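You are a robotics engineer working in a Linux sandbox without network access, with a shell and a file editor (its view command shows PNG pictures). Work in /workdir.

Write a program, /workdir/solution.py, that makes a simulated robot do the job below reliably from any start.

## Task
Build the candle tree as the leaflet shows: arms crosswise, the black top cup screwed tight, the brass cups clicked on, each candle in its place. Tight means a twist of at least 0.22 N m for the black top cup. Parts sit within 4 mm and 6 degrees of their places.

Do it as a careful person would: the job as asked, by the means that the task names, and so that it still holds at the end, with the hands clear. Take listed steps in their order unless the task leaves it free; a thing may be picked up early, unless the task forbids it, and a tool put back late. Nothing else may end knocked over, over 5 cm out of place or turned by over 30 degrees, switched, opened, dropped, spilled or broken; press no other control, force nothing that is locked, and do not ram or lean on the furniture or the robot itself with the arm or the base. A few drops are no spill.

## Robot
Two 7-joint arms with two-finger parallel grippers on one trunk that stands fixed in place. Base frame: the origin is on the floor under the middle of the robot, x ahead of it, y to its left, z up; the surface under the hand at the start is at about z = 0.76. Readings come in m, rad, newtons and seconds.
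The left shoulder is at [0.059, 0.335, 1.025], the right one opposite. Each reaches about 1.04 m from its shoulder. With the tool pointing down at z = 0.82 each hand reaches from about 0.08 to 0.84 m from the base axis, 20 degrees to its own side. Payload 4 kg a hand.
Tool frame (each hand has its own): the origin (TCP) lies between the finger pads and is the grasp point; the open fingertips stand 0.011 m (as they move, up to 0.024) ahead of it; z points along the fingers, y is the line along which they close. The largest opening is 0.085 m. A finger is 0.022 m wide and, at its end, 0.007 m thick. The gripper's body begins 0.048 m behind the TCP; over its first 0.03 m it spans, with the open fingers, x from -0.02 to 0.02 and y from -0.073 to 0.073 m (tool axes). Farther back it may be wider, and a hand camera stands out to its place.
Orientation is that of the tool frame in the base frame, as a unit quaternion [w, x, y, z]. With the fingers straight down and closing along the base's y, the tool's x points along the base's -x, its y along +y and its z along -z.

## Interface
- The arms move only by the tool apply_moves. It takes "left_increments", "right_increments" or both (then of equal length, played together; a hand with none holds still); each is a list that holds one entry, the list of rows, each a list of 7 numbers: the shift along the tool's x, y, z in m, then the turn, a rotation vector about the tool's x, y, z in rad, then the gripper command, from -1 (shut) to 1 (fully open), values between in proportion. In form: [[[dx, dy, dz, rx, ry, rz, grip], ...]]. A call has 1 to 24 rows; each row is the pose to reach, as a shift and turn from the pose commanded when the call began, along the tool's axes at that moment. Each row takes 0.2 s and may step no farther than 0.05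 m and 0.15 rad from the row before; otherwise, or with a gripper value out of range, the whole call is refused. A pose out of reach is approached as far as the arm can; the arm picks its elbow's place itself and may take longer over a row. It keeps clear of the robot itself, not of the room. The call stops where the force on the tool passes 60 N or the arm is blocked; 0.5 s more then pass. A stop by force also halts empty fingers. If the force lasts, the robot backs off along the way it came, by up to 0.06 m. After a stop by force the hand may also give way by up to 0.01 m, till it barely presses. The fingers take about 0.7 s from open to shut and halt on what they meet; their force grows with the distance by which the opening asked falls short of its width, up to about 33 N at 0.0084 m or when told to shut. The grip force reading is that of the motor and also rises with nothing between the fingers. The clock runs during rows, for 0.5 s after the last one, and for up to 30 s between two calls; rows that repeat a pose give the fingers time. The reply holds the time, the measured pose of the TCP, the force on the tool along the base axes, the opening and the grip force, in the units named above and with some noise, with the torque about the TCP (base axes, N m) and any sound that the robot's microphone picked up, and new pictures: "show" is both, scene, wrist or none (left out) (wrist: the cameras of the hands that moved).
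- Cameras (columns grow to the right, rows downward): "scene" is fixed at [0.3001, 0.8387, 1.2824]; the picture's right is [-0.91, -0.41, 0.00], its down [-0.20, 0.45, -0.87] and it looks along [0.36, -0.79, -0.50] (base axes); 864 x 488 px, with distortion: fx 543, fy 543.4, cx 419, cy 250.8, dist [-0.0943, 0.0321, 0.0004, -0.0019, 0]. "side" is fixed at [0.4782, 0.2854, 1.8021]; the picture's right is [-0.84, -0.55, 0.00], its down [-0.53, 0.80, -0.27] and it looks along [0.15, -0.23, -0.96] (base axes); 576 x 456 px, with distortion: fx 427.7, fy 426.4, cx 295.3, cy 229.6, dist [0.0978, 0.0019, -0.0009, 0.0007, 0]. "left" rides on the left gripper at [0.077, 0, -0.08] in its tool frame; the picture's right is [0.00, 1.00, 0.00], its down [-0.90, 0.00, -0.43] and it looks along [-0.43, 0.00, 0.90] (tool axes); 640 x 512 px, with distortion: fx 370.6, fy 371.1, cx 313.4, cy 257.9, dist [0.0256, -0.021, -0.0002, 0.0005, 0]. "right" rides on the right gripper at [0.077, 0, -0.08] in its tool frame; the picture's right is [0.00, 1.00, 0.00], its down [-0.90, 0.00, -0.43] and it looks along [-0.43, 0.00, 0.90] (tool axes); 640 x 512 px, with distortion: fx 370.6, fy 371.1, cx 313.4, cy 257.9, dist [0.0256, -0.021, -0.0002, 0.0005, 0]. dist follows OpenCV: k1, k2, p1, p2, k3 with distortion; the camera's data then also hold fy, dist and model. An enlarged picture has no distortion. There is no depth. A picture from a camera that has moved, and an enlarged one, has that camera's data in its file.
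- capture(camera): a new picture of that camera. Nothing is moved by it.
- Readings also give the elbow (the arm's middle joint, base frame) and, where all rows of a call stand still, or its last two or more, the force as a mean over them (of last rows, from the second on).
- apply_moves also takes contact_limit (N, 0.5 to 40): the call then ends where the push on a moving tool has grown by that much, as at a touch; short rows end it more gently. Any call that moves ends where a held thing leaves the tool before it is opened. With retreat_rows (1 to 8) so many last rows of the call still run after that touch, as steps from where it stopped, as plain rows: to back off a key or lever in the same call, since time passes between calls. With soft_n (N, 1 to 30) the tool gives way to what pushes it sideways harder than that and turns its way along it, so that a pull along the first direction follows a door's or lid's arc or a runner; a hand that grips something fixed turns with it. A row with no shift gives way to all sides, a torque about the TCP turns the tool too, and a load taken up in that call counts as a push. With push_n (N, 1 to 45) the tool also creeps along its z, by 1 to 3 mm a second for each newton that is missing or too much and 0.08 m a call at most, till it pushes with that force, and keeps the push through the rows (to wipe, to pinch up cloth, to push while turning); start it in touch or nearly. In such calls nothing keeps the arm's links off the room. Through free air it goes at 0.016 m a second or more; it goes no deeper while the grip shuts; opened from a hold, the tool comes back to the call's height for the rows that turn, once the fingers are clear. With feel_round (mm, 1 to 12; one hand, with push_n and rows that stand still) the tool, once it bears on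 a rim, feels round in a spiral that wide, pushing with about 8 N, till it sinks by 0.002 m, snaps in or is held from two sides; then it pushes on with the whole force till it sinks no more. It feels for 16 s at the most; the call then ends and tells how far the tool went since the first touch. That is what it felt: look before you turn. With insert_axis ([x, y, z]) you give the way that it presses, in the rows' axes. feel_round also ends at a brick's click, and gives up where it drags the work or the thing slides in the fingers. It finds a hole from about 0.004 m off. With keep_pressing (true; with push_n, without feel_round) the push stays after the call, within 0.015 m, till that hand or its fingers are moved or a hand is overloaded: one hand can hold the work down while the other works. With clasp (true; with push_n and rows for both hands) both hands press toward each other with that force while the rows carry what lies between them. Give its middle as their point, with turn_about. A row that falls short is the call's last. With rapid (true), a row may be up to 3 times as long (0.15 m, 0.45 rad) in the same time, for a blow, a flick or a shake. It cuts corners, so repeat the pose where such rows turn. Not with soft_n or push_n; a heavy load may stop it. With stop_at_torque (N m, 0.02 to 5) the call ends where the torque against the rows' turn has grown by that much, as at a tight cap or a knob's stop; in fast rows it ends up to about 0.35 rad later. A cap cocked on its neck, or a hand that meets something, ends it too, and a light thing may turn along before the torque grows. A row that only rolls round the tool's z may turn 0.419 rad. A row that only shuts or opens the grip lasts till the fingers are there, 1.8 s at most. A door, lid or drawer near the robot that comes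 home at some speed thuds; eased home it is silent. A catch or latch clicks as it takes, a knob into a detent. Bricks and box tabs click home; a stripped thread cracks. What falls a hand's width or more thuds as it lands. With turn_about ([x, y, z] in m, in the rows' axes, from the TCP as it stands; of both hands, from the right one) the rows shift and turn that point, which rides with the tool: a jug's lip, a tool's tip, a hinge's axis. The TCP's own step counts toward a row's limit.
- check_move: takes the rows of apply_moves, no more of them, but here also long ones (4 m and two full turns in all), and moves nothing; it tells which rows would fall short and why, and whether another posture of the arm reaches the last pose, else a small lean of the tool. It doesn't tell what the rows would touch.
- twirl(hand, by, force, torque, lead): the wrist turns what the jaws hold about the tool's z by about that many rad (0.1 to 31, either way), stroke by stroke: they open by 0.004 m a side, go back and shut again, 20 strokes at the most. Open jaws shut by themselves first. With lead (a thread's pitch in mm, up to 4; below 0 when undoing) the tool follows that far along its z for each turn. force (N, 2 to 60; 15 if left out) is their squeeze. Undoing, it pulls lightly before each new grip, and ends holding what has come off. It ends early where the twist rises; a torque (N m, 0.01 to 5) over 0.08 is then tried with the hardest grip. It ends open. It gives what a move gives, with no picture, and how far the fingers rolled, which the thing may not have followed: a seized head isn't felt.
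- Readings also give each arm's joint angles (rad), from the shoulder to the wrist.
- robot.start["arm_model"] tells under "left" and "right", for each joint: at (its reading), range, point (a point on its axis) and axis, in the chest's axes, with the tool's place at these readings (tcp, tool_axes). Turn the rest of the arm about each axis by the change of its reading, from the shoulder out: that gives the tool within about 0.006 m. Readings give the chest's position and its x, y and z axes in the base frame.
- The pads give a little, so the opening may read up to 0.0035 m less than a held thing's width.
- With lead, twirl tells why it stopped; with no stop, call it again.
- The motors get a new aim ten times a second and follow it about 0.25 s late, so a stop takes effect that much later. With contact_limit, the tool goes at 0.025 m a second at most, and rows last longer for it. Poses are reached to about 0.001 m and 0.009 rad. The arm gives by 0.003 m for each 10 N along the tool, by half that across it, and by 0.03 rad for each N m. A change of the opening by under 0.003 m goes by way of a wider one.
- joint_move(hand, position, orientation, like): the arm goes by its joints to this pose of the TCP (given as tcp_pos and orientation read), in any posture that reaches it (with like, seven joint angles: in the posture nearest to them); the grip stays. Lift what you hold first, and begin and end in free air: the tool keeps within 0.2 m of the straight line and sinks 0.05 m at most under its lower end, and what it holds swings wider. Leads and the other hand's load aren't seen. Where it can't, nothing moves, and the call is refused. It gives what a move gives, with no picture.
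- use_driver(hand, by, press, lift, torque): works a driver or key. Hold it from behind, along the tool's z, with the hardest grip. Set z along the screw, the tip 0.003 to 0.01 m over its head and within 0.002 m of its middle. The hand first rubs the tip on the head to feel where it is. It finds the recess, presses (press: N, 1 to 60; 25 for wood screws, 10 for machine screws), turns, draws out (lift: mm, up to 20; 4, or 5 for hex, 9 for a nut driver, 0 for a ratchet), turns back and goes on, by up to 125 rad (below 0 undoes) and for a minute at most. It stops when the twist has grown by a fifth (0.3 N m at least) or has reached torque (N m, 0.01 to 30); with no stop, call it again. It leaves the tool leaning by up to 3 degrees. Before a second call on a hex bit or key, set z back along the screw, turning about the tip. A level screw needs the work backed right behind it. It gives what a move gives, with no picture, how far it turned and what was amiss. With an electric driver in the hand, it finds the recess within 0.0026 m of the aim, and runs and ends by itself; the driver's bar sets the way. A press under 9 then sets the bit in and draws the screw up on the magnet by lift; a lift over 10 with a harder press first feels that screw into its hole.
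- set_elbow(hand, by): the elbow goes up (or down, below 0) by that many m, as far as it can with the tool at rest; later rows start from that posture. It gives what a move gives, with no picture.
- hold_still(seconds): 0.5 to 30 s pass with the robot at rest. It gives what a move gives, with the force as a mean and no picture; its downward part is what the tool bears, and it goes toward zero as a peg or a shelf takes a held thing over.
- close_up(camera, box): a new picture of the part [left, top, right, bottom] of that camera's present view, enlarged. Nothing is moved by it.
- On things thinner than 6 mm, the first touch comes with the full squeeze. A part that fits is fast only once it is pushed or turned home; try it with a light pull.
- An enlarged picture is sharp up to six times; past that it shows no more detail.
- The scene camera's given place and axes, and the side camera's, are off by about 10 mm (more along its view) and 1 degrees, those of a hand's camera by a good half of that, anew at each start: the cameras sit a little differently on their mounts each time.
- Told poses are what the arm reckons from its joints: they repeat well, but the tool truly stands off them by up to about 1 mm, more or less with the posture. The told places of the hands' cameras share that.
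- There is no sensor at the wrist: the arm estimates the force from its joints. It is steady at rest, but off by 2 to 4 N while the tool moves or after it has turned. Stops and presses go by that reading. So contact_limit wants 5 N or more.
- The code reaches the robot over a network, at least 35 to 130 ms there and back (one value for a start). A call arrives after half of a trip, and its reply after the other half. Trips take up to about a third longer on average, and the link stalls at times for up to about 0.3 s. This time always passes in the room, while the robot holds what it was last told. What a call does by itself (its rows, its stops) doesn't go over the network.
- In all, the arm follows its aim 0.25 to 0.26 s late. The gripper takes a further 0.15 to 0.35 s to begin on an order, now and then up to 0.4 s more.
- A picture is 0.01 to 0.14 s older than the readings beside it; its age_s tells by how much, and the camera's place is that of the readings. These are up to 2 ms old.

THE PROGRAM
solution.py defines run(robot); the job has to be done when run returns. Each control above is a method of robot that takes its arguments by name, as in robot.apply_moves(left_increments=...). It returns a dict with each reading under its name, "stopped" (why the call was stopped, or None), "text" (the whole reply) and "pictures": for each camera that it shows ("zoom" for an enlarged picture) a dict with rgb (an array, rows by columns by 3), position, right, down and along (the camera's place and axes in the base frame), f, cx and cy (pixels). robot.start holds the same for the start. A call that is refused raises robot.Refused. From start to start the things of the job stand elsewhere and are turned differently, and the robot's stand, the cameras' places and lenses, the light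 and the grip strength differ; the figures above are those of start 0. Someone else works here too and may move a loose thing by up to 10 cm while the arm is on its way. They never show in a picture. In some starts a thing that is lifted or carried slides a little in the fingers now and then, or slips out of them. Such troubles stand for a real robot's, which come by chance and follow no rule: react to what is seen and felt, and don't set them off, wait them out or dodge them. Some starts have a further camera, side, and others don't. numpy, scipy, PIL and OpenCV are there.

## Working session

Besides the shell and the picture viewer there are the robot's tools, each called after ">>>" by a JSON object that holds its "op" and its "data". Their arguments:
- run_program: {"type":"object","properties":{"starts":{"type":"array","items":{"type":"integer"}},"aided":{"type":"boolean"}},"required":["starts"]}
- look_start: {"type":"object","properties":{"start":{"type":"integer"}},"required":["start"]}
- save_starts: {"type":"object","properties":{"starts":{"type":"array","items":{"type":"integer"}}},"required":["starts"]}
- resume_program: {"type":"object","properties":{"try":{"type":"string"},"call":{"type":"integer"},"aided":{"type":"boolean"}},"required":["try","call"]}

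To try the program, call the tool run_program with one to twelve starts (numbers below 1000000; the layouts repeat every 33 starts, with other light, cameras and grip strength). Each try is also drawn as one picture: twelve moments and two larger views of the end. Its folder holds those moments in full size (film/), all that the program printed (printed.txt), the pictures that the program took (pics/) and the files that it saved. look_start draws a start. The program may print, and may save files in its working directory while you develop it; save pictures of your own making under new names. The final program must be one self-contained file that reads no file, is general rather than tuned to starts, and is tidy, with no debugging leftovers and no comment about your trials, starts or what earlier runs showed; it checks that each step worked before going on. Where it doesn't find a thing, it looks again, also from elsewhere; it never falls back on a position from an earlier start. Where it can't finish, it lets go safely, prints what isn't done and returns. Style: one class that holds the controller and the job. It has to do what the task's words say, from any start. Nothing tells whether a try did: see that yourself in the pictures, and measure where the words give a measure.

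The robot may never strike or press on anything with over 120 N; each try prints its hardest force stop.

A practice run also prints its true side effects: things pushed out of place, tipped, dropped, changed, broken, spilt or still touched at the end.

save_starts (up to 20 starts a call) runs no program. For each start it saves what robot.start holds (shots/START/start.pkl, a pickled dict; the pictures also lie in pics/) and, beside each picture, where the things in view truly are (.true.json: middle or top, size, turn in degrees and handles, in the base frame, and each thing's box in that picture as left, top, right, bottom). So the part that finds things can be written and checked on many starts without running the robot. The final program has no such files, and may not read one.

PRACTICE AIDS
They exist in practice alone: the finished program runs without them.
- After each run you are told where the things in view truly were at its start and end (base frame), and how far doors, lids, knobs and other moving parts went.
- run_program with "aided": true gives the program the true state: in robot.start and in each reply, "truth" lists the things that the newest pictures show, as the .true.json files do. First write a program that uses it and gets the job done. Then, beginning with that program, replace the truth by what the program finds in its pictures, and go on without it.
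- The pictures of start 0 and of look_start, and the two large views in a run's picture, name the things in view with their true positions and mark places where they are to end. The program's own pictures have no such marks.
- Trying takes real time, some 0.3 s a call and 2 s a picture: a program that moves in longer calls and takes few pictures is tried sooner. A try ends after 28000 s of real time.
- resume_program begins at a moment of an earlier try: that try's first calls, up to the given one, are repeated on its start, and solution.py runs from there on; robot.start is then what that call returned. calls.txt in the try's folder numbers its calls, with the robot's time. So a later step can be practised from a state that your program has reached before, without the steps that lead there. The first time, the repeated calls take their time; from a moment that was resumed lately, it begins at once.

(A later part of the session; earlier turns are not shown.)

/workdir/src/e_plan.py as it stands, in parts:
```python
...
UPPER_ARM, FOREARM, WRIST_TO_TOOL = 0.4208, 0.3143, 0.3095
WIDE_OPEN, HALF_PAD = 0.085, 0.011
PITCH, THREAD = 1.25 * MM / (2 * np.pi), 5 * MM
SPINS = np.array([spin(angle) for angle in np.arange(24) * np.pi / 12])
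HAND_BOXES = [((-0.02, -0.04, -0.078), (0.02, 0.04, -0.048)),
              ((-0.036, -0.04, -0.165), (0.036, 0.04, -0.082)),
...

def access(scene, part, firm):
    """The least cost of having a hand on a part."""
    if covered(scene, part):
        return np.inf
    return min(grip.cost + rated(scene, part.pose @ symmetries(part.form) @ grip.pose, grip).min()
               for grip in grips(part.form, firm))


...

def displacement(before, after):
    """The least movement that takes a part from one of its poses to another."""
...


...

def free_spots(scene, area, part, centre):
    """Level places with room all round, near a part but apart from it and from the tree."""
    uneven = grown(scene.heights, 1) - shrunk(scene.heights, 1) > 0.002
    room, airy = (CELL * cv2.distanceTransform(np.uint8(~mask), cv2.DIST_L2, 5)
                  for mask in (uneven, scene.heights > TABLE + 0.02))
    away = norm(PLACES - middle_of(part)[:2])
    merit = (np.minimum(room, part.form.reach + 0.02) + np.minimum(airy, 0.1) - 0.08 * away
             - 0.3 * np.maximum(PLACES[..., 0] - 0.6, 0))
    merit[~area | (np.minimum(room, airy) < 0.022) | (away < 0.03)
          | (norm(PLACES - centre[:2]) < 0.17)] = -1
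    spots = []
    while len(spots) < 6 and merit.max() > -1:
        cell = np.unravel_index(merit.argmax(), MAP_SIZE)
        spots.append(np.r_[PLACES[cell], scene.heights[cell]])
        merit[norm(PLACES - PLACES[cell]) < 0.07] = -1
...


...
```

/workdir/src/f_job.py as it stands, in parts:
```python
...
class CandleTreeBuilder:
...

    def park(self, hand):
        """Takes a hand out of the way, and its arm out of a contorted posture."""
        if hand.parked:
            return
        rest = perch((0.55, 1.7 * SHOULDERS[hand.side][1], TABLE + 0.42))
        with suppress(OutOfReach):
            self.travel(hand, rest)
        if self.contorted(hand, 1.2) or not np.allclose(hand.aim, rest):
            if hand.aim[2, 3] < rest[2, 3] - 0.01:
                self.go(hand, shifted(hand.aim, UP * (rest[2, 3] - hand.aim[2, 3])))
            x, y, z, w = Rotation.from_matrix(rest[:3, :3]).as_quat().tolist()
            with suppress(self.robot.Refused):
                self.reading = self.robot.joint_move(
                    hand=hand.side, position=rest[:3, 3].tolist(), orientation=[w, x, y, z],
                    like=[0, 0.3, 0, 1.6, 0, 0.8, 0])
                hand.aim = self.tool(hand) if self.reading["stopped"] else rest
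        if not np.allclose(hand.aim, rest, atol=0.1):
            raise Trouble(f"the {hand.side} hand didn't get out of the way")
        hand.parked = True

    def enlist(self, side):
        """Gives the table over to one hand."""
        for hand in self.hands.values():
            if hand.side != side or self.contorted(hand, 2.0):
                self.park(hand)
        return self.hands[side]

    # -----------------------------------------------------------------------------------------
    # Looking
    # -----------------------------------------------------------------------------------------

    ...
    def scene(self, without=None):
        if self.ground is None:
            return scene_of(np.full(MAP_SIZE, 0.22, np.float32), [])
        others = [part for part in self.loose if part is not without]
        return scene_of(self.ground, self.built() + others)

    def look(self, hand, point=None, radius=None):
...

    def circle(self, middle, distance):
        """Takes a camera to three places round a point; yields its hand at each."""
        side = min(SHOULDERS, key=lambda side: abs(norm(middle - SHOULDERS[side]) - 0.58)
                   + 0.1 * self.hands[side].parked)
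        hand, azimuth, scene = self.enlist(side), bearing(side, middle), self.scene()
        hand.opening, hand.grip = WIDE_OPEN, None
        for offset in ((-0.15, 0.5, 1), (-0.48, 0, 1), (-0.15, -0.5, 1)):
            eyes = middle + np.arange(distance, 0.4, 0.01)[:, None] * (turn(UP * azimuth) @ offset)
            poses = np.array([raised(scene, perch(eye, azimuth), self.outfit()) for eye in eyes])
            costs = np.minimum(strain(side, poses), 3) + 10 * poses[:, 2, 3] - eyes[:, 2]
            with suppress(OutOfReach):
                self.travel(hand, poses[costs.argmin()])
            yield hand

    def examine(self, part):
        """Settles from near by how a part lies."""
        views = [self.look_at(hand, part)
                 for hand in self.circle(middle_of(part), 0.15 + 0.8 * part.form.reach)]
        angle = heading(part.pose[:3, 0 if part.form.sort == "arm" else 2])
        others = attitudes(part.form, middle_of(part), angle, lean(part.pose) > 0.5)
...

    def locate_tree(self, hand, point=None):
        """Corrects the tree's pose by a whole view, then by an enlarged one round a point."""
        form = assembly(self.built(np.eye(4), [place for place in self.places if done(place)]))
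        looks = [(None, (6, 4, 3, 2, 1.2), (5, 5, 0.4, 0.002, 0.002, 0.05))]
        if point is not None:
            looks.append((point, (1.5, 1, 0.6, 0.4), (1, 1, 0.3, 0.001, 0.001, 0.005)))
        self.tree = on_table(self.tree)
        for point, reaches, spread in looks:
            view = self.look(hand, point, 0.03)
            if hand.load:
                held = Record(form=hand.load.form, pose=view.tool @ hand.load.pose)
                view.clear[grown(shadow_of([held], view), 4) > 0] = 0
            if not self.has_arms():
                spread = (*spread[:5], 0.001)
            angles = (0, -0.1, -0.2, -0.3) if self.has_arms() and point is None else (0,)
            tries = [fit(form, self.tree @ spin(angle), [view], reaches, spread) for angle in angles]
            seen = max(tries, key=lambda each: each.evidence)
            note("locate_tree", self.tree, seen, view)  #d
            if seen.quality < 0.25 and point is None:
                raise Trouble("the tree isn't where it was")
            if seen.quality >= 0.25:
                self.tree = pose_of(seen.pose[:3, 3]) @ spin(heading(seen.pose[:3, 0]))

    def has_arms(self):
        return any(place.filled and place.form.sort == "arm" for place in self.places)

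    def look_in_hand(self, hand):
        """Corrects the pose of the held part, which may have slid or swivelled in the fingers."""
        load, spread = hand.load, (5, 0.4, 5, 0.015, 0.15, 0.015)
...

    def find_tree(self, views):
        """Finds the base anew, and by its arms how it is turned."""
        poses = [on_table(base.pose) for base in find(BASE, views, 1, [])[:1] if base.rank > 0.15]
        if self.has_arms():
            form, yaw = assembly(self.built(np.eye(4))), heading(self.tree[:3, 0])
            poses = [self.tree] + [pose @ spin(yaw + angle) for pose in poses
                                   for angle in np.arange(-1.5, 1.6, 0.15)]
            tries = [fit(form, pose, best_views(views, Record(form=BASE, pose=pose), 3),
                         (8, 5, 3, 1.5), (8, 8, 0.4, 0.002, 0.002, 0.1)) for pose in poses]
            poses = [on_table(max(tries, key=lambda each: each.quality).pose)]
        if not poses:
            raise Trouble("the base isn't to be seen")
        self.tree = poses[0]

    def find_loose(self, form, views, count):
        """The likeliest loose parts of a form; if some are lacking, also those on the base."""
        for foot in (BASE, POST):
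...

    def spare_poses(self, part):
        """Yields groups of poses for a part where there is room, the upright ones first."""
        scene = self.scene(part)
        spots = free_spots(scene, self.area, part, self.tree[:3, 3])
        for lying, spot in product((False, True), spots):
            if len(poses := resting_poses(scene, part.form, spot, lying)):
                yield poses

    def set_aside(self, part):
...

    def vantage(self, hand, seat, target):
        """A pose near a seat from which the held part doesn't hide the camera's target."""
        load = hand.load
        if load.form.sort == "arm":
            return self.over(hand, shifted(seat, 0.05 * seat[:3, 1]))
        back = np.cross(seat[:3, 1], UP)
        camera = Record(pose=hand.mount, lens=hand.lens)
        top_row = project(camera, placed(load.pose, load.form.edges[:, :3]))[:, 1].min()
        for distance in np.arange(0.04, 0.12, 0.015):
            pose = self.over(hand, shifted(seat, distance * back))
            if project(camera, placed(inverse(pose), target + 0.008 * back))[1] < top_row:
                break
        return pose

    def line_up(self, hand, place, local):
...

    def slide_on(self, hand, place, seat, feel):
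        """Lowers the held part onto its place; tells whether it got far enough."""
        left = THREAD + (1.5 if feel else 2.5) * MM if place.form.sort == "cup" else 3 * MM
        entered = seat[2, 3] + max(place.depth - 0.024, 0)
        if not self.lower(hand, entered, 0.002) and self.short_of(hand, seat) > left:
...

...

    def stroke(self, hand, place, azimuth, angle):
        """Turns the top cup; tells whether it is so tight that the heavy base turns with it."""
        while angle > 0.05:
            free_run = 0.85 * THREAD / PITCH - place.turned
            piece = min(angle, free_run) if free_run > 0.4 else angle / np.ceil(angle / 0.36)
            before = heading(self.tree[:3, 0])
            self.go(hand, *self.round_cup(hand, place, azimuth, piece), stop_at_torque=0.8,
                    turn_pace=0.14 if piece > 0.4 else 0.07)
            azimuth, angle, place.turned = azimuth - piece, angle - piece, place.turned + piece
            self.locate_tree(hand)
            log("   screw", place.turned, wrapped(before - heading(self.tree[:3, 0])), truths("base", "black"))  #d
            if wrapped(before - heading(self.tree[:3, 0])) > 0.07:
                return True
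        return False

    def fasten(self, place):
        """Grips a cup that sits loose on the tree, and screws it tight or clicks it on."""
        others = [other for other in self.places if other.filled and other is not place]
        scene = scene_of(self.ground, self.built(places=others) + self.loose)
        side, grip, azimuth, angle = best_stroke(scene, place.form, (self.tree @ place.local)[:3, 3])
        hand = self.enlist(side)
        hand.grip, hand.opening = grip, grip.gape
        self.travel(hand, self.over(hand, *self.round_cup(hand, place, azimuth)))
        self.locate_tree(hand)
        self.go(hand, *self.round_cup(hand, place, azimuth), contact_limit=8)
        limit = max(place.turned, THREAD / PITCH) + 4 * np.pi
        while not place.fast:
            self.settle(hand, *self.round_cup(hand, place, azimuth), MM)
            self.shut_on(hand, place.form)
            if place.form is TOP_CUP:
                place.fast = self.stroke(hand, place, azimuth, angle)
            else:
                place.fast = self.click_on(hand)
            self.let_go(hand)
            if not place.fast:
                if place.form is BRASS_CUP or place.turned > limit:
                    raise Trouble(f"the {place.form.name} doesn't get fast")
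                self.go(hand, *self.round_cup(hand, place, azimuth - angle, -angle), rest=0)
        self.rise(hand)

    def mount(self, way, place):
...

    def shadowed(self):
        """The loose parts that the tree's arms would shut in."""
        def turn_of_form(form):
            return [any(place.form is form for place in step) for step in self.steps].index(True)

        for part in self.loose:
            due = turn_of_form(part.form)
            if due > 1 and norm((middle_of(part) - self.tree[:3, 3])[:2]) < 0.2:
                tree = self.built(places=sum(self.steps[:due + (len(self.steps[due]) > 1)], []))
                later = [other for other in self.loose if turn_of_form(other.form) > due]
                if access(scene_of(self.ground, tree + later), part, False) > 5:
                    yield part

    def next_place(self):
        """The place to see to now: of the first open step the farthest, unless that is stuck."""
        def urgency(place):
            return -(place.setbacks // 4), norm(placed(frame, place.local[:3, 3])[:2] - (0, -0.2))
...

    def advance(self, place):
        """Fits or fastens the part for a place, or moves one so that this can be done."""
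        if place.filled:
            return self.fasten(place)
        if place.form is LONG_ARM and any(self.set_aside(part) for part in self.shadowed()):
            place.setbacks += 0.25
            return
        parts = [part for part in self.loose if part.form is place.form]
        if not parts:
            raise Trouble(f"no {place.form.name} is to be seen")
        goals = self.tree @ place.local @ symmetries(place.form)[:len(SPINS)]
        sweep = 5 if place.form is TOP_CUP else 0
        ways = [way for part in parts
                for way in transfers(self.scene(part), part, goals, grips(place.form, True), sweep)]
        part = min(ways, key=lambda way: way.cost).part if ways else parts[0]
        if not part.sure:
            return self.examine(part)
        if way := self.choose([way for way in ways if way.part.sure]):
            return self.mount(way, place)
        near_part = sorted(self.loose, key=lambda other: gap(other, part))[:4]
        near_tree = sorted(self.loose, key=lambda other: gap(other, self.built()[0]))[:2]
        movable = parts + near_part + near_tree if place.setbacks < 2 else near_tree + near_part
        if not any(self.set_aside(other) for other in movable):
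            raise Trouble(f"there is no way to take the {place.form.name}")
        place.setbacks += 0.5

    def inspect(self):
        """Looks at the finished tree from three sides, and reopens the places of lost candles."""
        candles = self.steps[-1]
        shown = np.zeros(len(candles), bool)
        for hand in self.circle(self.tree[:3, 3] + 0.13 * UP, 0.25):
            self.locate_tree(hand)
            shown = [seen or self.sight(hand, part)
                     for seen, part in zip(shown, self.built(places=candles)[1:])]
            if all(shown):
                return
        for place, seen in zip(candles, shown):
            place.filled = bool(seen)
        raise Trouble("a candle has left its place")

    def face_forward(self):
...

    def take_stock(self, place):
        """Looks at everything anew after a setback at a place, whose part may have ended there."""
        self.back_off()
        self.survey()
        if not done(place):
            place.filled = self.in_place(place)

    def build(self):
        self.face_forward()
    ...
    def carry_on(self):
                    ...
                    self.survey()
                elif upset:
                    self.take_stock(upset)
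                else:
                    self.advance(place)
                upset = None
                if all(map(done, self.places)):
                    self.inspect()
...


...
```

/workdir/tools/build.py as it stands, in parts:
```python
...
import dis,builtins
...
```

```bash
cd /workdir && sed -n 858,882p runs/025_start63/log.txt | sed -E 's/F \[[^]]*\] Tz \S+//' | cut -c1-250; sed -n 144,154p runs/025_start44/log.txt | sed -E 's/F \[[^]]*\] Tz \S+//'| cut -c1-290; python - <<'EOF'
import pickle
s=pickle.load(open('/workdir/shots/0/start.pkl','rb'))
for j in s['arm_model']['left']['joints'] if 'joints' in s['arm_model']['left'] else [s['arm_model']['left']]: print(j)
EOF
```

```text
   screw 66.226 0.001 candle [645 14 831] y-96.0 t0; black [645 14 909] y-162.0 t0;
      #718 1249s l set_fingers 3 [643.7 21.2 933.1]  w43.0
!! 718 Setback: the black top cup doesn't get fast.
      #719 1250s l set_fingers 3 [643.7 21.3 933.0]  w43.0
      #720 1251s l rise 3 [643.2 20.5 971.0]  w43.0
      #721 1254s l travel 13 [576.1 308.3 1037.3]  w43.0 q [-0.7  0.5 -0.9  1.5  0.2  1.1  0.7]
      #722 1258s l travel 13 [514.4 569.4 1075.1]  w43.0 q [-1.2  0.3 -0.7  1.6 -0.   0.9  0.5]
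      #723 1261s l travel 12 [454.4 609.6 1075.2]  w85.1 q [-1.4  0.3 -0.7  1.6 -0.1  1.   0.8]
      #725 1264s l travel 12 [454.6 410.2 1075.0]  w85.1 q [-1.3 -0.1 -0.9  1.9 -0.3  0.9  0.5]
      #727 1267s l travel 12 [454.6 210.1 1074.6]  w85.1 q [-1.3 -0.3 -1.3  1.9 -0.4  0.9  0.1]
      #729 1270s l travel 12 [704.4 209.9 1074.6]  w85.1 q [-2.4 -0.7 -2.   1.1 -0.8  1.2  0.3]
      #731 1274s l travel 12 [704.7 410.2 1074.9]  w85.1 q [-2.8 -0.7 -2.1  1.2 -0.8  1.2  0.6]
      #733 1276s l travel 12 [704.7 541.6 1075.1]  w85.1 q [-3.1 -1.  -1.6  1.  -1.4  1.6  0.9] left hand out of reach, approached as far as the arm can: row 7 (row 7: joint 1 at its end (1 is at the shoulder); short by 0.012 m and 0.0 rad)
      #735 1279s l travel 12 [515.0 569.1 1075.7]  w85.1 q [-2.9 -0.8 -1.4  1.6 -1.2  1.6  1.4]
   #736 joint_move REFUSED it found no way there; nothing moved
      #737 1282s r travel 12 [454.7 -389.9 1075.8]  w85.1 q [-0.5 -0.1 -0.2  1.9 -0.2  0.8  0.3]
      #739 1285s r travel 12 [454.6 -189.6 1075.6]  w85.1 q [-0.2  0.  -0.7  1.9  0.3  0.9 -0.6]
      #741 1288s r travel 12 [455.1 9.7 1075.4]  w85.1 q [ 0.4  0.4 -0.8  1.5  0.7  1.2 -1.3]
      #743 1292s r travel 12 [705.3 10.4 1075.3]  w85.1 q [ 0.4  0.9 -0.7  0.6  0.8  1.4 -0.8]
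      #745 1295s r travel 12 [704.6 -190.3 1075.3]  w85.1 q [-0.1  0.7 -0.8  1.1  0.7  1.2 -0.6]
      #747 1298s r travel 12 [705.0 -390.1 1075.4]  w85.1 q [-0.6  0.6 -0.9  1.2  0.6  1.1 -0.3]
      #749 1301s r travel 12 [514.4 -569.9 1075.9]  w85.1 q [-1.4  0.5 -1.2  1.6  0.3  1.   0.2]
      #750 1304s r park 0 [514.5 -569.8 1075.6]  w85.1 q [-0.7  0.2 -0.1  1.6 -0.3  1.   0.8]
 survey [0.95, 0.95] brass cup [ 0.508 -0.058  0.775] 0 r0.65; brass cup [0.584 0.132 0.775] 0 r0.59; brass cup [ 0.454 -0.269  0.775] 0 r0.58; brass cup [0.451 0.024 0.775] 0 r0.52; green candle [ 0.774 -0.272  0.77 ] 90 r0.76; green candle [ 0.552 
      #751 1319s l travel 19 [633.2 117.7 973.8]  w85.1 q [-2.1 -1.1 -1.4  1.5 -1.5  1.5  1.1]
      #141 291s l set_fingers 3 [587.8 -14.4 886.7]  w41.3
      #142 293s l rise 5 [587.6 -14.6 948.0]  w41.3
   #143 fit sight short arm q0.48 moved [0.1 0.2 -1.1] [ 0.8  0.4 -0.2] err [-0.7 -0.0 -1.2] tilt 1/0 dyaw -0.2
   sight cover 0.57
== #143 293s real 513s filled 4
      #144 298s l travel 19 [349.7 440.9 1032.6]  w85.2 q [ 0.1 -0.2  0.7  2.2 -0.2  0.9  1. ]
      #146 304s l travel 12 [308.8 345.3 941.2]  w85.2 q [-2.  -0.6 -0.9  2.5 -1.   1.2  1.9] left hand out of reach, approached as far as the arm can: row 7 (row 7: joint 4 at its end (1 is at the shoulder); short by 0.041 m and 0.017 rad)
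      #148 307s l travel 12 [248.1 91.6 1032.8]  w85.2 q [-1.4 -1.3 -0.4  2.2 -1.   2.   1. ]
   #149 fit examine white bead q0.92 moved [-0.0 0.0 0.1] [2.7 0.7 0. ] err [0.6 -0.1 0.9] tilt 90/90
== #149 307s real 533s filled 4
 take white bead [385.6 240.9 773.0] lean 90 left cost 1.8 tilt 1.00 [-15.1 0.0 26.0] twist 0.5>0.2 to [607.2 -16.3 868.0]
{'at': [-0.19181, 0.3379, -0.84387, 1.53938, 0.25587, 1.37724, 2.46982], 'range': [[-3.05433, 3.05433], [-2.19911, 2.19911], [-3.05433, 3.05433], [0.03491, 2.53073], [-3.05433, 3.05433], [-2.04204, 2.04204], [-3.05433, 3.05433]], 'point': [[0.06, 0.33, -0.1284], [0.059, 0.3353, 0.0], [0.1262, 0.3548, 0.1985], [0.1911, 0.3631, 0.3985], [0.3475, 0.2306, 0.3604], [0.4287, 0.1657, 0.3402], [0.4289, 0.1654, 0.1727]], 'axis': [[0.0, 0.0, -1.0], [-0.1906, 0.9817, 0.0], [0.3254, 0.0632, 0.9435], [0.5654, 0.7868, -0.2477], [0.7678, -0.6117, -0.1906], [0.6233, 0.782, 0.0007], [0.0018, -0.0006, -1.0]], 'slides': [False, False, False, False, False, False, False], 'tcp': [0.4292, 0.1653, 0.0307], 'tool_axes': [[-1.0, 0.0011, -0.0018], [0.0011, 1.0, -0.0006], [0.0018, -0.0006, -1.0]]}
```

```bash
cd /workdir && cp -r src src_v2 && cat tools/sub.py && cat > /tmp/ed1.py <<'EOF'
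import sys; sys.path.insert(0,'/workdir/tools')
from sub import *
P='/workdir/src/e_plan.py'; J='/workdir/src/f_job.py'
redef(P,'''def free_spots(scene, area, part, centre):
    """Yields level places with room all round, apart from the tree; those near a part first."""
    uneven = grown(scene.heights, 1) - shrunk(scene.heights, 1) > 0.002
    room, airy = (CELL * cv2.distanceTransform(np.uint8(~mask), cv2.DIST_L2, 5)
                  for mask in (uneven, scene.heights > TABLE + 0.02))
    away = norm(PLACES - middle_of(part)[:2])
    merit = (np.minimum(room, part.form.reach + 0.02) + np.minimum(airy, 0.1) - 0.08 * away
             - 0.3 * np.maximum(PLACES[..., 0] - 0.6, 0))
    merit[~area | (np.minimum(room, airy) < 0.022) | (norm(PLACES - centre[:2]) < 0.17)] = -1
    while merit.max() > -1:
        cell = np.unravel_index(merit.argmax(), MAP_SIZE)
        yield np.r_[PLACES[cell], scene.heights[cell]]
        merit[norm(PLACES - PLACES[cell]) < 0.07] = -1
''')
sub(P,'''def access(scene, part, firm):
    """The least cost of having a hand on a part."""
    if covered(scene, part):
        return np.inf
    return min(grip.cost + rated(scene, part.pose @ symmetries(part.form) @ grip.pose, grip).min()
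               for grip in grips(part.form, firm))
''','''def grip_cost(scene, part, grip):
    return grip.cost + rated(scene, part.pose @ symmetries(part.form) @ grip.pose, grip).min()


def usable_grips(scene, part, firm):
    return [grip for grip in grips(part.form, firm) if grip_cost(scene, part, grip) < np.inf]


def access(scene, part, firm):
    """The least cost of having a hand on a part."""
    if covered(scene, part):
        return np.inf
    return min(grip_cost(scene, part, grip) for grip in grips(part.form, firm))
''','''def displacement(before''','''def best_roll(scene, part):
    """How shut fingers, drawn across its top, roll a lying part toward where there is room."""
    def room(direction):
        return min(step for step in range(50) if step == 49 or np.any(
            scene.heights[cells_of(skin + (step + 3) * MM * direction)] > skin[:, 2] + 4 * MM))

    skin, across = placed(part.pose, part.form.skin), unit(np.cross(part.pose[:3, 2], UP))
    shift = 0.028 * max(across, -across, key=room)
    top = np.r_[middle_of(part)[:2], skin[:, 2].max() - 4 * MM]
    grip = Record(width=0.0, gape=0.0)
    tools = np.vstack([pose_of(top) @ SPINS @ pose_of(axes=facing(0, tilt))
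                       @ pose_of((HALF_PAD * np.sign(tilt), 0, -fingertip(0)))
                       for tilt in (0, 0.3, 0.55, 0.78)])
    costs = (rated(scene, tools, grip) + rated(scene, shifted(tools, shift), grip)
             + 6 * np.abs(tools[:, :3, 2] @ across))
    side, index = np.unravel_index(costs.argmin(), costs.shape)
    if costs.min() == np.inf or room(unit(shift)) < 15:
        return None
    return Record(side=list(SHOULDERS)[side], grip=grip, press=tools[index], shift=shift)


def displacement(before''',
'PITCH, THREAD = 1.25 * MM / (2 * np.pi), 5 * MM\n','PITCH, THREAD = 1.25 * MM / (2 * np.pi), 5 * MM\nFULL_TURN = THREAD / PITCH\n')

redef(J,'''    def circle(self, middle, distance):
        """Takes a camera to three places round a point; yields its hand at each."""
        def lookout(side, offset):
            azimuth = bearing(side, middle)
            eyes = middle + np.arange(distance, 0.4, 0.01)[:, None] * (turn(UP * azimuth) @ offset)
            poses = np.array([raised(scene, perch(eye, azimuth), self.outfit()) for eye in eyes])
            costs = np.minimum(strain(side, poses), 3) + 10 * poses[:, 2, 3] - eyes[:, 2]
            return Record(pose=poses[costs.argmin()], cost=costs.min())

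        scene, offsets = self.scene(), ((-0.15, 0.5, 1), (-0.48, 0, 1), (-0.15, -0.5, 1))
        tours = {side: [lookout(side, offset) for offset in offsets] for side in SHOULDERS}
        hand = self.enlist(min(tours, key=lambda side: sum(stop.cost for stop in tours[side])
                               + self.hands[side].parked))
        hand.opening, hand.grip = WIDE_OPEN, None
        for stop in tours[hand.side]:
            with suppress(OutOfReach):
                self.travel(hand, stop.pose)
            yield hand
''','''    def spare_poses(self, part):
        """Yields groups of poses for a part where there is room, the upright ones first."""
        scene = self.scene(part)
        for lying in (False, True):
            for spot in free_spots(scene, self.area, part, self.tree[:3, 3]):
                if len(poses := resting_poses(scene, part.form, spot, lying)):
                    yield poses
''','''    def set_aside(self, part, suits):
        """Moves a loose part to a free place where it suits; tells whether that could be done."""
        if not part.sure:
            self.examine(part)
        scene = self.scene(part)
        holds = usable_grips(scene, part, False)
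        for goals in self.spare_poses(part) if holds else []:
            if way := self.choose([way for way in transfers(scene, part, goals, holds)[:16]
                                   if suits(Record(form=part.form, pose=way.goal))]):
                self.set_down(self.take(way), way.goal)
                return True
        return False

    def roll_out(self, part):
        """Rolls a lying part away from what it lies against; tells whether that could be done."""
        lies = part.form.sort != "arm" and abs(part.pose[2, 2]) < 0.5
        if not (way := lies and best_roll(self.scene(part), part)):
            return False
        hand = self.enlist(way.side)
        hand.grip, hand.opening = way.grip, way.grip.gape
        self.travel(hand, shifted(way.press, 0.015 * UP))
        self.settle(hand, hand.aim, MM)
        self.go(hand, way.press, shifted(way.press, way.shift), pace=0.002, contact_limit=15)
        part.pose, part.sure = shifted(part.pose, way.shift / 2), False
        self.rise(hand)
        return True
''','''    def vantage(self, hand, seat, target):
        """A pose near a seat from which the camera sees a target past the held part."""
        load = hand.load
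        if load.form.sort == "arm":
            return self.over(hand, shifted(seat, 0.05 * seat[:3, 1]))
        back = np.cross(seat[:3, 1], UP)
        camera = Record(pose=hand.mount, lens=hand.lens)
        top_row = project(camera, placed(load.pose, load.form.edges[:, :3]))[:, 1].min()
        for distance in np.r_[0.04:0.12:0.015, 0.025:-0.2:-0.015, 0.04]:
            pose = self.over(hand, shifted(seat, distance * back))
            if 20 < project(camera, placed(inverse(pose), target + 0.008 * back))[1] < top_row:
                break
        return pose
''','''    def stroke(self, hand, place, azimuth, angle):
        """Turns the top cup; tells whether it is so tight that the heavy base turns with it."""
        before = heading(self.tree[:3, 0])
        while angle > 0.05:
            free_run = 0.9 * FULL_TURN - place.turned
            piece = min(angle, free_run) if free_run > 0.4 else angle / np.ceil(angle / 0.36)
            self.go(hand, *self.round_cup(hand, place, azimuth, piece), stop_at_torque=0.9)
            azimuth, angle, place.turned = azimuth - piece, angle - piece, place.turned + piece
            self.locate_tree(hand)
            log("   screw", place.turned, wrapped(before - heading(self.tree[:3, 0])), truths("base", "black"))  #d
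            if wrapped(before - heading(self.tree[:3, 0])) > 0.08:
                return True
        return False

    def screw_down(self, hand, place, azimuth, angle):
        """Turns the top cup with the hardest grip, stroke by stroke; tells whether it is tight.

        It is when it is down on its seat and either takes the base along, or sinks no more while
        the fingers slip round it. Both need more twist than the leaflet asks for.
        """
        turns, heights, drags = [], [], False
        limit = max(place.turned, FULL_TURN) + FULL_TURN
        while place.turned < limit:
            self.settle(hand, *self.round_cup(hand, place, azimuth), MM)
            if drags or place.turned > 0.9 * FULL_TURN:
                cup = Record(form=TOP_CUP, pose=self.tree @ place.local)
                if not (seen := self.sight(hand, cup)):
                    return False
                turns.append(place.turned)
                heights.append(seen.pose[2, 3])
                sunk = np.interp(place.turned - 4.5, turns, heights, np.inf) - heights[-1]
                log("   height", place.turned, heights[-1] * 1e3, cup.pose[2, 3] * 1e3, sunk * 1e3)  #d
                if drags or place.turned > 1.25 * FULL_TURN and sunk < 2 * PITCH:
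                    return heights[-1] - cup.pose[2, 3] < 3 * MM
            self.shut_on(hand, TOP_CUP)
            start = place.turned
            drags = self.stroke(hand, place, azimuth, angle)
            self.let_go(hand)
            back = start - place.turned
            self.go(hand, *self.round_cup(hand, place, azimuth + back, back), rest=0)
        return False
''','''    def fasten(self, place):
        """Grips a cup that sits loose on the tree, and screws it tight or clicks it on."""
        others = [other for other in self.places if other.filled and other is not place]
        scene = scene_of(self.ground, self.built(places=others) + self.loose)
        seat = (self.tree @ place.local)[:3, 3]
        side, grip, azimuth, angle = best_stroke(scene, place.form, seat)
        hand = self.enlist(side)
        hand.grip, hand.opening = grip, grip.gape
        self.travel(hand, self.over(hand, *self.round_cup(hand, place, azimuth)))
        self.locate_tree(hand)
        self.go(hand, *self.round_cup(hand, place, azimuth), contact_limit=8)
        if place.form is TOP_CUP:
            place.fast = self.screw_down(hand, place, azimuth, angle)
        else:
            self.settle(hand, *self.round_cup(hand, place, azimuth), MM)
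            self.shut_on(hand, place.form)
            place.fast = self.click_on(hand)
            self.let_go(hand)
        self.rise(hand)
        if not place.fast:
            raise Trouble(f"the {place.form.name} doesn't get fast")
''','''    def advance(self, place):
        """Fits or fastens the part for a place, or moves one so that this can be done."""
        if place.filled:
            return self.fasten(place)
        if place.form is LONG_ARM and any(self.set_aside(part, self.clear_of_tree)
                                          for part in self.shadowed()):
            return
        parts = [part for part in self.loose if part.form is place.form]
        if not parts:
            raise Trouble(f"no {place.form.name} is to be seen")
        ways = [way for part in parts
                for way in self.fittings(self.scene(part), part, place, grips(place.form, True))]
        part = min(ways, key=lambda way: way.cost).part if ways else parts[0]
        if not part.sure:
            return self.examine(part)
        if way := self.choose([way for way in ways if way.part.sure]):
            return self.mount(way, place)
        place.setbacks += 0.5
        if not any(self.remedies(place, parts)):
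            raise Trouble(f"there is no way to take the {place.form.name}")

    def fittings(self, scene, part, place, holds):
        goals = self.tree @ place.local @ symmetries(place.form)[:len(SPINS)]
        return transfers(scene, part, goals, holds, 5 if place.form is TOP_CUP else 0)

    def remedies(self, place, parts):
        """Tries one thing after another to get at a part; yields whether each could be done."""
        for part in parts:
            scene = self.scene(part)
            holds = usable_grips(scene, Record(form=part.form, pose=self.tree @ place.local), True)
            holds = sorted(holds, key=lambda grip: grip.cost)[:12]
            yield self.set_aside(part, lambda moved: gap(moved, part) > 0.01
                                 and self.fittings(scene, moved, place, holds))
        for part in parts:
            for other in sorted(self.loose, key=lambda other: gap(other, part)):
                if other is not part and (gap(other, part) < 0.07 or not self.clear_of_tree(other)):
                    yield self.set_aside(other, lambda moved: gap(moved, part) > 0.09
                                         and self.clear_of_tree(moved))
            yield self.set_aside(part, lambda moved: gap(moved, part) > 0.05)
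            yield self.roll_out(part)
''','''    def shadowed(self):
        """The loose parts that the tree's arms would shut in."""
        def turn_of_form(form):
            return [any(place.form is form for place in step) for step in self.steps].index(True)

        for part in self.loose:
            due = turn_of_form(part.form)
            if due > 1 and not self.clear_of_tree(part):
                tree = self.built(places=sum(self.steps[:due + (len(self.steps[due]) > 1)], []))
                later = [other for other in self.loose if turn_of_form(other.form) > due]
                if access(scene_of(self.ground, tree + later), part, False) > 5:
                    yield part

    def clear_of_tree(self, part):
        return norm((middle_of(part) - self.tree[:3, 3])[:2]) > 0.185
''','''    def survey(self, place):
        """Finds the base, the loose parts and what else is on the table.

        After a setback, the part for the place in hand may or may not have ended on the tree.
        """
        views = [view for hand in self.hands.values() for view in self.sweep(hand)]
        self.surveys += 1
        self.find_tree(views)
        if self.ground is not None and not done(place):
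            place.filled = self.in_place(place)
        self.loose = []
        wanted = [place.form for place in self.places if not place.filled]
        for form in {form.name: form for form in wanted}.values():
            self.loose += self.find_loose(form, views, sum(each is form for each in wanted))
        self.ground, self.area = ground_of(views, self.built() + self.loose)
        if not self.has_arms():
            self.measure_post()
''')
sub(J,'''    def take_stock(self, place):
        """Looks at everything anew after a setback at a place, whose part may have ended there."""
        self.back_off()
        self.survey()
        if not done(place):
            place.filled = self.in_place(place)

''','','''                if self.ground is None:
                    self.survey()
                elif upset:
                    self.take_stock(upset)
''','''                if upset:
                    self.back_off()
                    self.survey(upset)
                elif self.ground is None:
                    self.survey(place)
''','''        left = THREAD + (1.5 if feel else 2.5) * MM if place.form.sort == "cup" else 3 * MM
''','''        left = {"cup": THREAD + (1.5 if again else 2.5) * MM, "candle": 4 * MM, "bead": 5 * MM,
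                "arm": 7 * MM}[place.form.sort]
''','def slide_on(self, hand, place, seat, feel)','def slide_on(self, hand, place, seat, again)')
EOF
python /tmp/ed1.py; python tools/build.py
```

```text
import re
def sub(path,*pairs):
    s=open(path).read()
    for a,b in zip(pairs[::2],pairs[1::2]):
        assert s.count(a)==1,(s.count(a),a); s=s.replace(a,b)
    open(path,'w').write(s)
def redef(path,*texts):
    """replace whole def (function or method) by name; 'name:' prefix line picks another old name"""
    s=open(path).read()
    for t in texts:
        t=t.strip('\n'); old=None
        if re.match(r'\w+:\n',t+'\n'): old,t=(t+'\n').split(':\n',1); t=t.rstrip('\n')
        name=old or re.search(r'def (\w+)',t)[1]
        m=re.search(r'^( *)def %s\(.*\n(?:(?:\1 .*)?\n)*'%name,s,re.M); assert m,name
        tail=m[0][len(m[0].rstrip('\n')):]
        s=s[:m.start()]+(t+tail if t else '')+s[m.end():]
    open(path,'w').write(s)
1872 lines
```

```bash
cd /workdir && cat > /tmp/ed2.py <<'EOF'
import sys; sys.path.insert(0,'/workdir/tools')
from sub import *
J='/workdir/src/f_job.py'
redef(J,'''    def locate_tree(self, hand, point=None):
        """Corrects the tree's pose by a whole view, then by an enlarged one round a point."""
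        def view_round(point):
            view = self.look(hand, point, 0.03)
            if hand.load:
                held = Record(form=hand.load.form, pose=view.tool @ hand.load.pose)
                view.clear[grown(shadow_of([held], view), 4) > 0] = 0
            return view

        form = assembly(self.built(np.eye(4), [place for place in self.places if done(place)]))
        view, play = view_round(None), 0.05 if self.has_arms() else 0.001
        tries = []
        for angle in np.r_[0:-0.45:-0.05, 0.05:0.2:0.05] if self.has_arms() else [0]:
            tries.append(fit(form, on_table(self.tree) @ spin(angle), [view], (6, 6, 4, 3, 2, 1.2),
                             (5, 5, 0.4, 0.002, 0.002, play)))
            if tries[-1].quality > 0.5:
                break
        seen = max(tries, key=lambda each: each.evidence)
        note("locate_tree", self.tree, seen, view)  #d
        if seen.quality < 0.25:
            raise Trouble("the tree isn't where it was")
        if point is not None:
            view = view_round(point)
            near = fit(form, seen.pose, [view], (1.5, 1, 0.6, 0.4), (1, 1, 0.3, 1e-3, 1e-3, play / 10))
            note("locate_tree", seen.pose, near, view)  #d
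            seen = near if near.quality > 0.25 else seen
        self.tree = pose_of(seen.pose[:3, 3]) @ spin(heading(seen.pose[:3, 0]))
''','''    def find_tree(self, views):
        """Finds the base anew, and by its arms how it is turned."""
        yaw = 0 if self.tree is None else heading(self.tree[:3, 0])
        poses = [on_table(base.pose) @ spin(yaw)
                 for base in find(BASE, views, 1, [])[:1] if base.rank > 0.15]
        if self.has_arms():
            form = assembly(self.built(np.eye(4)))
            poses = [self.tree] + [pose @ spin(angle) for pose in poses
                                   for angle in np.arange(-1.5, 1.6, 0.15)]
            tries = [fit(form, pose, best_views(views, Record(form=BASE, pose=pose), 3),
                         (8, 5, 3, 1.5), (8, 8, 0.4, 0.002, 0.002, 0.1)) for pose in poses]
            poses = [on_table(max(tries, key=lambda each: each.quality).pose)]
        if not poses:
            raise Trouble("the base isn't to be seen")
        self.tree = poses[0]
''','''    def park(self, hand):
        """Takes a hand out of the way, and its arm out of a contorted posture."""
        if hand.parked:
            return
        rest = perch((0.55, 1.7 * SHOULDERS[hand.side][1], TABLE + 0.42))
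        with suppress(OutOfReach):
            self.travel(hand, rest)
        if self.contorted(hand, 1.0) or not np.allclose(hand.aim, rest):
            if hand.aim[2, 3] < rest[2, 3] - 0.01:
                self.go(hand, shifted(hand.aim, UP * (rest[2, 3] - hand.aim[2, 3])))
            for _ in range(3):
                if self.unwind(hand, rest, 1) or not self.unwind(hand, rest, 0.4):
                    break
        if not np.allclose(hand.aim, rest, atol=0.1):
            raise Trouble(f"the {hand.side} hand didn't get out of the way")
        hand.parked = True

    def unwind(self, hand, pose, share):
        """Goes to a pose by the joints, a share of the way toward the arm's plainest posture."""
        joints = np.array(self.reading[hand.side + "_joint angles"])
        x, y, z, w = Rotation.from_matrix(pose[:3, :3]).as_quat().tolist()
        try:
            self.reading = self.robot.joint_move(
                hand=hand.side, position=pose[:3, 3].tolist(), orientation=[w, x, y, z],
                like=(joints + share * (PLAIN_POSTURE - joints)).tolist())
        except self.robot.Refused:
            return False
        hand.aim = self.tool(hand) if self.reading["stopped"] else pose
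        return True
''')
sub('/workdir/src/e_plan.py','WIDE_OPEN, HALF_PAD =','PLAIN_POSTURE = np.array([0, 0.3, 0, 1.6, 0, 0.8, 0])\nWIDE_OPEN, HALF_PAD =')
EOF
python /tmp/ed2.py; python tools/build.py; ls runs/025_start42/pics | grep -E "^4[23]" | tr '\n' ' '; cd tools; cat > t1.py <<'EOF'
from st import *
f_job.note=lambda who,p,r,v: print(who,r.quality,r.pose[:3,3],np.degrees(heading(r.pose[:3,0])-heading(p[:3,0])))
S=sorted(glob.glob('../runs/025_start42/state*')); j=load([s for s in S if int(s[-8:-4])<429][-1]); h=j.hands['left']
h.load=Record(form=TOP_CUP,pose=np.eye(4))
for n in (415,417,419,421,427,429):
    p=pic(f'../runs/025_start42/pics/{n}_left.png'); T=told(p); h.load.pose=inverse(T)@j.tree@j.steps[5][0].local
    j.look=lambda *a: situate(view_of(p),h.mount,T,.0275,h.tone)
    t=time.time(); j.locate_tree(h); print(time.time()-t)
EOF
python t1.py
```

```text
1890 lines
423_left.json 423_left.png 429_left.json 429_left.png 431_left.json 431_left.png 433_left.json 433_left.png 435_left.json 435_left.png Traceback (most recent call last):
  File "/workdir/tools/t1.py", line 6, in <module>
    p=pic(f'../runs/025_start42/pics/{n}_left.png'); T=told(p); h.load.pose=inverse(T)@j.tree@j.steps[5][0].local
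  File "/workdir/tools/dev.py", line 11, in pic
    j=json.load(open(f[:-3]+'json')); j['rgb']=cv2.imread(f)[...,::-1].copy(); return j
                ~~~~^^^^^^^^^^^^^^^
FileNotFoundError: [Errno 2] No such file or directory: '../runs/025_start42/pics/415_left.json'
```

```bash
cd /workdir/tools && ls ../runs/025_start42/pics | wc -l; cat > t2.py <<'EOF'
from st import *
for f in sorted(glob.glob('../runs/025_start42/pics/4[0-4]*left.png')): print(f[-12:],told(pic(f))[:3,3]*1e3)
EOF
python t2.py
```

```text
498
404_left.png [721.677  27.463 935.756]
410_left.png [721.981  27.787 935.259]
416_left.png [721.733  27.506 934.454]
423_left.png [721.653  27.587 934.258]
429_left.png [714.623  23.366 934.164]
431_left.png [716.811  25.365 934.264]
433_left.png [719.16   26.706 934.362]
435_left.png [721.848  27.599 934.063]
441_left.png [712.638  16.482 932.963]
444_left.png [712.699  19.43  933.065]
446_left.png [713.65   21.958 933.569]
448_left.png [715.731  24.81  934.068]
```

```bash
cd /workdir/tools && cat > t1.py <<'EOF'
from st import *
f_job.note=lambda who,p,r,v: print(who,'%.2f'%r.quality,r.pose[:3,3]*1e3,np.degrees(heading(r.pose[:3,0])).round(1),end=' ')
S=sorted(glob.glob('../runs/025_start42/state*')); j=load([s for s in S if int(s[-8:-4])<429][-1]); h=j.hands['left']
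h.load=Record(form=TOP_CUP,pose=np.eye(4))
for f in sorted(glob.glob('../runs/025_start42/pics/4[5-9]*left.png')):
    p=pic(f); T=told(p); h.load.pose=inverse(T)@j.tree@j.steps[5][0].local
    if T[2,3]>.95: break
    j.look=lambda *a: situate(view_of(p),h.mount,T,.0275,h.tone)
    t=time.time(); print(f[-12:],T[:3,3]*1e3,end=' '); j.locate_tree(h); print('%.2f'%(time.time()-t))
EOF
python t1.py | tail -7; grep -A3 "#43[0-9] .*rise" ../runs/025_start42/log.txt | head -0; grep "   screw" ../runs/025_start42/log.txt | sed -n 28,31p
```

```text
460_left.png [712.566  19.434 932.268] locate_tree 0.62 [720.136  18.206 759.322] 90.0 0.27
462_left.png [712.901  22.548 932.859] locate_tree 0.60 [720.742  18.091 759.234] 89.8 0.27
464_left.png [714.862  25.942 933.259] locate_tree 0.61 [721.173  18.254 759.742] 89.7 0.26
466_left.png [719.216  26.288 933.362] locate_tree 0.60 [722.605  16.843 759.752] 87.0 0.26
468_left.png [722.534  22.87  932.867] locate_tree 0.54 [722.52   16.685 759.369] 85.9 0.27
475_left.png [716.457  14.764 931.769] locate_tree 0.59 [720.935  15.295 759.318] 85.7 0.27
477_left.png [711.795  12.374 931.661] locate_tree 0.54 [716.525  11.307 759.013] 77.4 0.46
   screw 27.742 0.006 candle [716 15 831] y-106.0 t0; black [716 15 909] y97.0 t0;
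   screw 28.047 0.006 candle [716 15 831] y-106.0 t0; black [716 15 909] y96.0 t0;
   screw 28.353 -0.0 candle [716 15 831] y-106.0 t0; black [716 15 909] y96.0 t0;
   screw 28.658 0.0 candle [716 15 831] y-106.0 t0; black [716 15 909] y96.0 t0;
```

```bash
cd /workdir && python tools/mkworld.py >/dev/null 2>&1; cat > tools/dry.py <<'EOF'
"""dry.py [layouts | state pickles]: the job's planning alone; TURN=rad the base is dragged, JIT=seed moves a part"""
from st import *
from multiprocessing import Pool
def sn(f): return f.name[0]+f.name[1]+f.name.split()[-1][:2]
TURN=float(os.environ.get('TURN',0))
class Dry(CandleTreeBuilder):
    def examine(s,p): p.sure=True
    def choose(s,ways): return min(ways,key=lambda w:w.cost) if ways else None
    def take(s,w): s.w=w; s.loose=[p for p in s.loose if p is not w.part]
    def set_down(s,h,goal):
        w=s.w; p=Record(form=w.part.form,pose=goal,sure=True); p.pose=at_rest(p); s.loose.append(p)
        s.out.append('[%s %.0f>%.0f %.1f %.2f,%.2f]'%(sn(p.form),np.degrees(lean(w.part.pose)),np.degrees(lean(goal)),w.cost,*goal[:2,3]))
    def mount(s,w,pl):
        s.take(w); pl.filled=True; pl.fast=pl.form is not TOP_CUP
        s.out.append('%s %s%.1f/%+.0f'%(sn(pl.form),w.side[0],w.cost,10*np.arcsin(w.grip.pose[0,2]))+'!'*int(w.cost>6))
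    def fasten(s,pl):
        sc=scene_of(s.ground,s.built(places=[o for o in s.places if o.filled and o is not pl])+s.loose)
        side,g,az,an=best_stroke(sc,pl.form,(s.tree@pl.local)[:3,3]); s.out.append('stroke %.1f'%an+'!'*int(an<1.5)); pl.fast=True; s.tree=s.tree@spin(-TURN)
    def enlist(s,side): s.out.append('[ROLL]'); return s.hands[side]
    travel=settle=go=rise=lambda *a,**k:True
def world(n):
    j=blank(Dry); j.ground,j.area,P=pickle.load(open(f'/workdir/world/{n}.pkl','rb')); P=[Record(form=BY[n],pose=p,sure=True) for n,p in P]
    for p in P: p.pose=at_rest(p)
    base=P.pop(0); j.loose=P; yaw=np.radians([t for t in truth(n) if 'base' in t['name']][0]['yaw'])
    j.tree=min([pose_of((*base.pose[:2,3],TABLE))@spin(yaw+a) for a in (0,np.pi/2)],key=j.awkwardness); return j
def play(j,tag,brief):
    j.out=[]; t0=time.time()
    while pl:=j.next_place():
        try: j.advance(pl)
        except Trouble as e:
            j.out.append('**%s STUCK**'%sn(pl.form)); pl.filled=pl.fast=True; cv2.imwrite('/workdir/v/stuck_%s.png'%tag.replace('/','_'),heightmap(j.scene().heights,k=1))
    if not all(map(done,j.places)): j.out.append('**GAVE UP**')
    return '%s %s: '%(tag,j.tree[:2,3].round(2))+' '.join(o for o in j.out if not brief or any(c in o for c in '![*'))+' %.0fs'%(time.time()-t0)
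def one(a): return play(world(int(a)) if a.isdigit() else load(a,Dry),a,len(sys.argv)==1)
if __name__=='__main__':
    os.system('rm -f /workdir/v/stuck*')
    for r in Pool(2).imap(one,sys.argv[1:] or map(str,range(33))): print(r,flush=True)
EOF
python tools/dry.py $(ls runs/025_start58/state* | head -1) $(ls runs/025_start49/state* | head -1); TURN=0.25 timeout 550 python tools/dry.py
```

```text
runs/025_start58/state0036.pkl [ 0.72 -0.06]: grbe l0.7/+8 [reca 90>90 6.0 0.61,-0.49] [loar 3>0 2.3 0.73,-0.53] loar r1.2/+6 rebe l0.4/+10 [shar 24>0 1.6 0.61,0.44] shar l0.4/+6 whbe l0.3/+8 blcu r0.2/+6 stroke 1.8 brcu r1.5/+3 brcu l0.1/+6 brcu r0.2/+6 brcu r0.7/+3 whca r0.9/+10 grca r0.8/+10 reca r2.0/+13 grca r0.0/+3 whca r0.0/+3 14s
runs/025_start49/state0036.pkl [0.58 0.1 ]: grbe l0.9/+8 loar l0.9/+6 rebe l0.7/+10 shar l0.7/+0 whbe l3.0/-6 blcu r0.2/+6 stroke 2.9 brcu l0.4/+6 brcu l0.2/+6 brcu r0.2/+6 brcu r0.2/+6 grca l0.0/+3 whca r0.0/+3 [ROLL] [grca 90>90 3.0 0.58,-0.24] [reca 90>90 2.1 0.60,-0.31] reca r2.0/+10 whca r0.1/+3 grca r1.9/+10 25s
0 [0.71 0.11]: [grca 90>0 3.9 0.62,-0.37] [whca 90>90 7.2 0.63,-0.17] 7s
1 [0.75 0.01]:  6s
2 [0.64 0.02]: [whca 90>0 3.9 0.52,-0.13] [grca 90>90 2.1 0.58,-0.35] 21s
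3 [0.72 0.21]: [whca 90>0 3.6 0.63,-0.05] 8s
4 [ 0.68 -0.  ]:  8s
5 [ 0.71 -0.03]:  6s
6 [0.54 0.03]:  8s
7 [0.6 0.1]: [grca 90>0 3.6 0.48,-0.10] [whca 90>90 4.0 0.56,-0.34] 16s
8 [0.7  0.07]:  6s
9 [0.72 0.02]: [loar 22>0 1.6 0.61,0.53] [shar 0>0 2.2 0.61,0.49] 8s
10 [0.59 0.09]:  7s
11 [ 0.61 -0.02]: [whca 90>90 2.0 0.57,-0.38] 19s
12 [0.74 0.09]: [reca 90>90 5.3 0.62,0.28] 7s
13 [0.73 0.12]: [rebe 0>0 1.9 0.62,-0.37] [loar 11>0 1.7 0.62,0.56] [whca 90>90 2.4 0.63,-0.19] 13s
14 [0.58 0.19]: [whca 90>90 1.9 0.60,-0.01] 12s
15 [0.56 0.13]: [whca 90>0 6.6 0.58,-0.10] 8s
16 [0.58 0.1 ]: [ROLL] [grca 90>90 2.6 0.58,-0.24] [reca 90>90 2.1 0.60,-0.31] 25s
17 [0.65 0.15]: [whca 90>90 2.6 0.60,-0.10] 12s
18 [0.75 0.12]: [brcu 0>0 0.1 0.61,-0.29] 6s
19 [0.61 0.1 ]: [brcu 0>0 0.4 0.60,-0.38] 8s
20 [0.56 0.06]:  7s
21 [0.56 0.11]:  8s
22 [0.6  0.09]:  8s
23 [0.65 0.01]: [grca 90>90 6.6 0.64,-0.24] 7s
24 [0.62 0.07]: [grca 90>0 2.9 0.58,-0.17] [whca 90>0 6.5 0.54,-0.15] 10s
25 [ 0.72 -0.06]: [reca 90>90 5.9 0.61,-0.49] [shar 24>0 1.6 0.61,0.44] 9s
26 [ 0.48 -0.  ]: [loar 17>0 1.5 0.57,0.51] [grca 90>90 2.1 0.48,-0.29] 23s
27 [ 0.63 -0.02]: [reca 90>90 2.3 0.60,-0.49] 17s
28 [ 0.63 -0.02]:  8s
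29 [ 0.61 -0.01]: [whca 90>90 2.0 0.60,-0.24] 13s
30 [0.64 0.01]: [grca 57>0 1.2 0.55,-0.21] [reca 90>90 2.0 0.58,-0.24] [grca 90>90 2.0 0.58,-0.25] 23s
31 [0.73 0.11]:  7s
32 [0.59 0.05]: [reca 90>90 1.9 0.47,-0.12] [grca 90>90 2.0 0.53,-0.27] 27s
```

```bash
cd /workdir && sed -i "s/lambda s, r, h, p, seat, feel:/lambda s, r, h, p, seat, again:/" tools/debug.py && cat >> tools/debug.py <<'EOF'
_wrap('roll_out', None, lambda s, r, p: log(' roll_out', p.form.name, r))
EOF
python tools/build.py
```

```text
1891 lines
```

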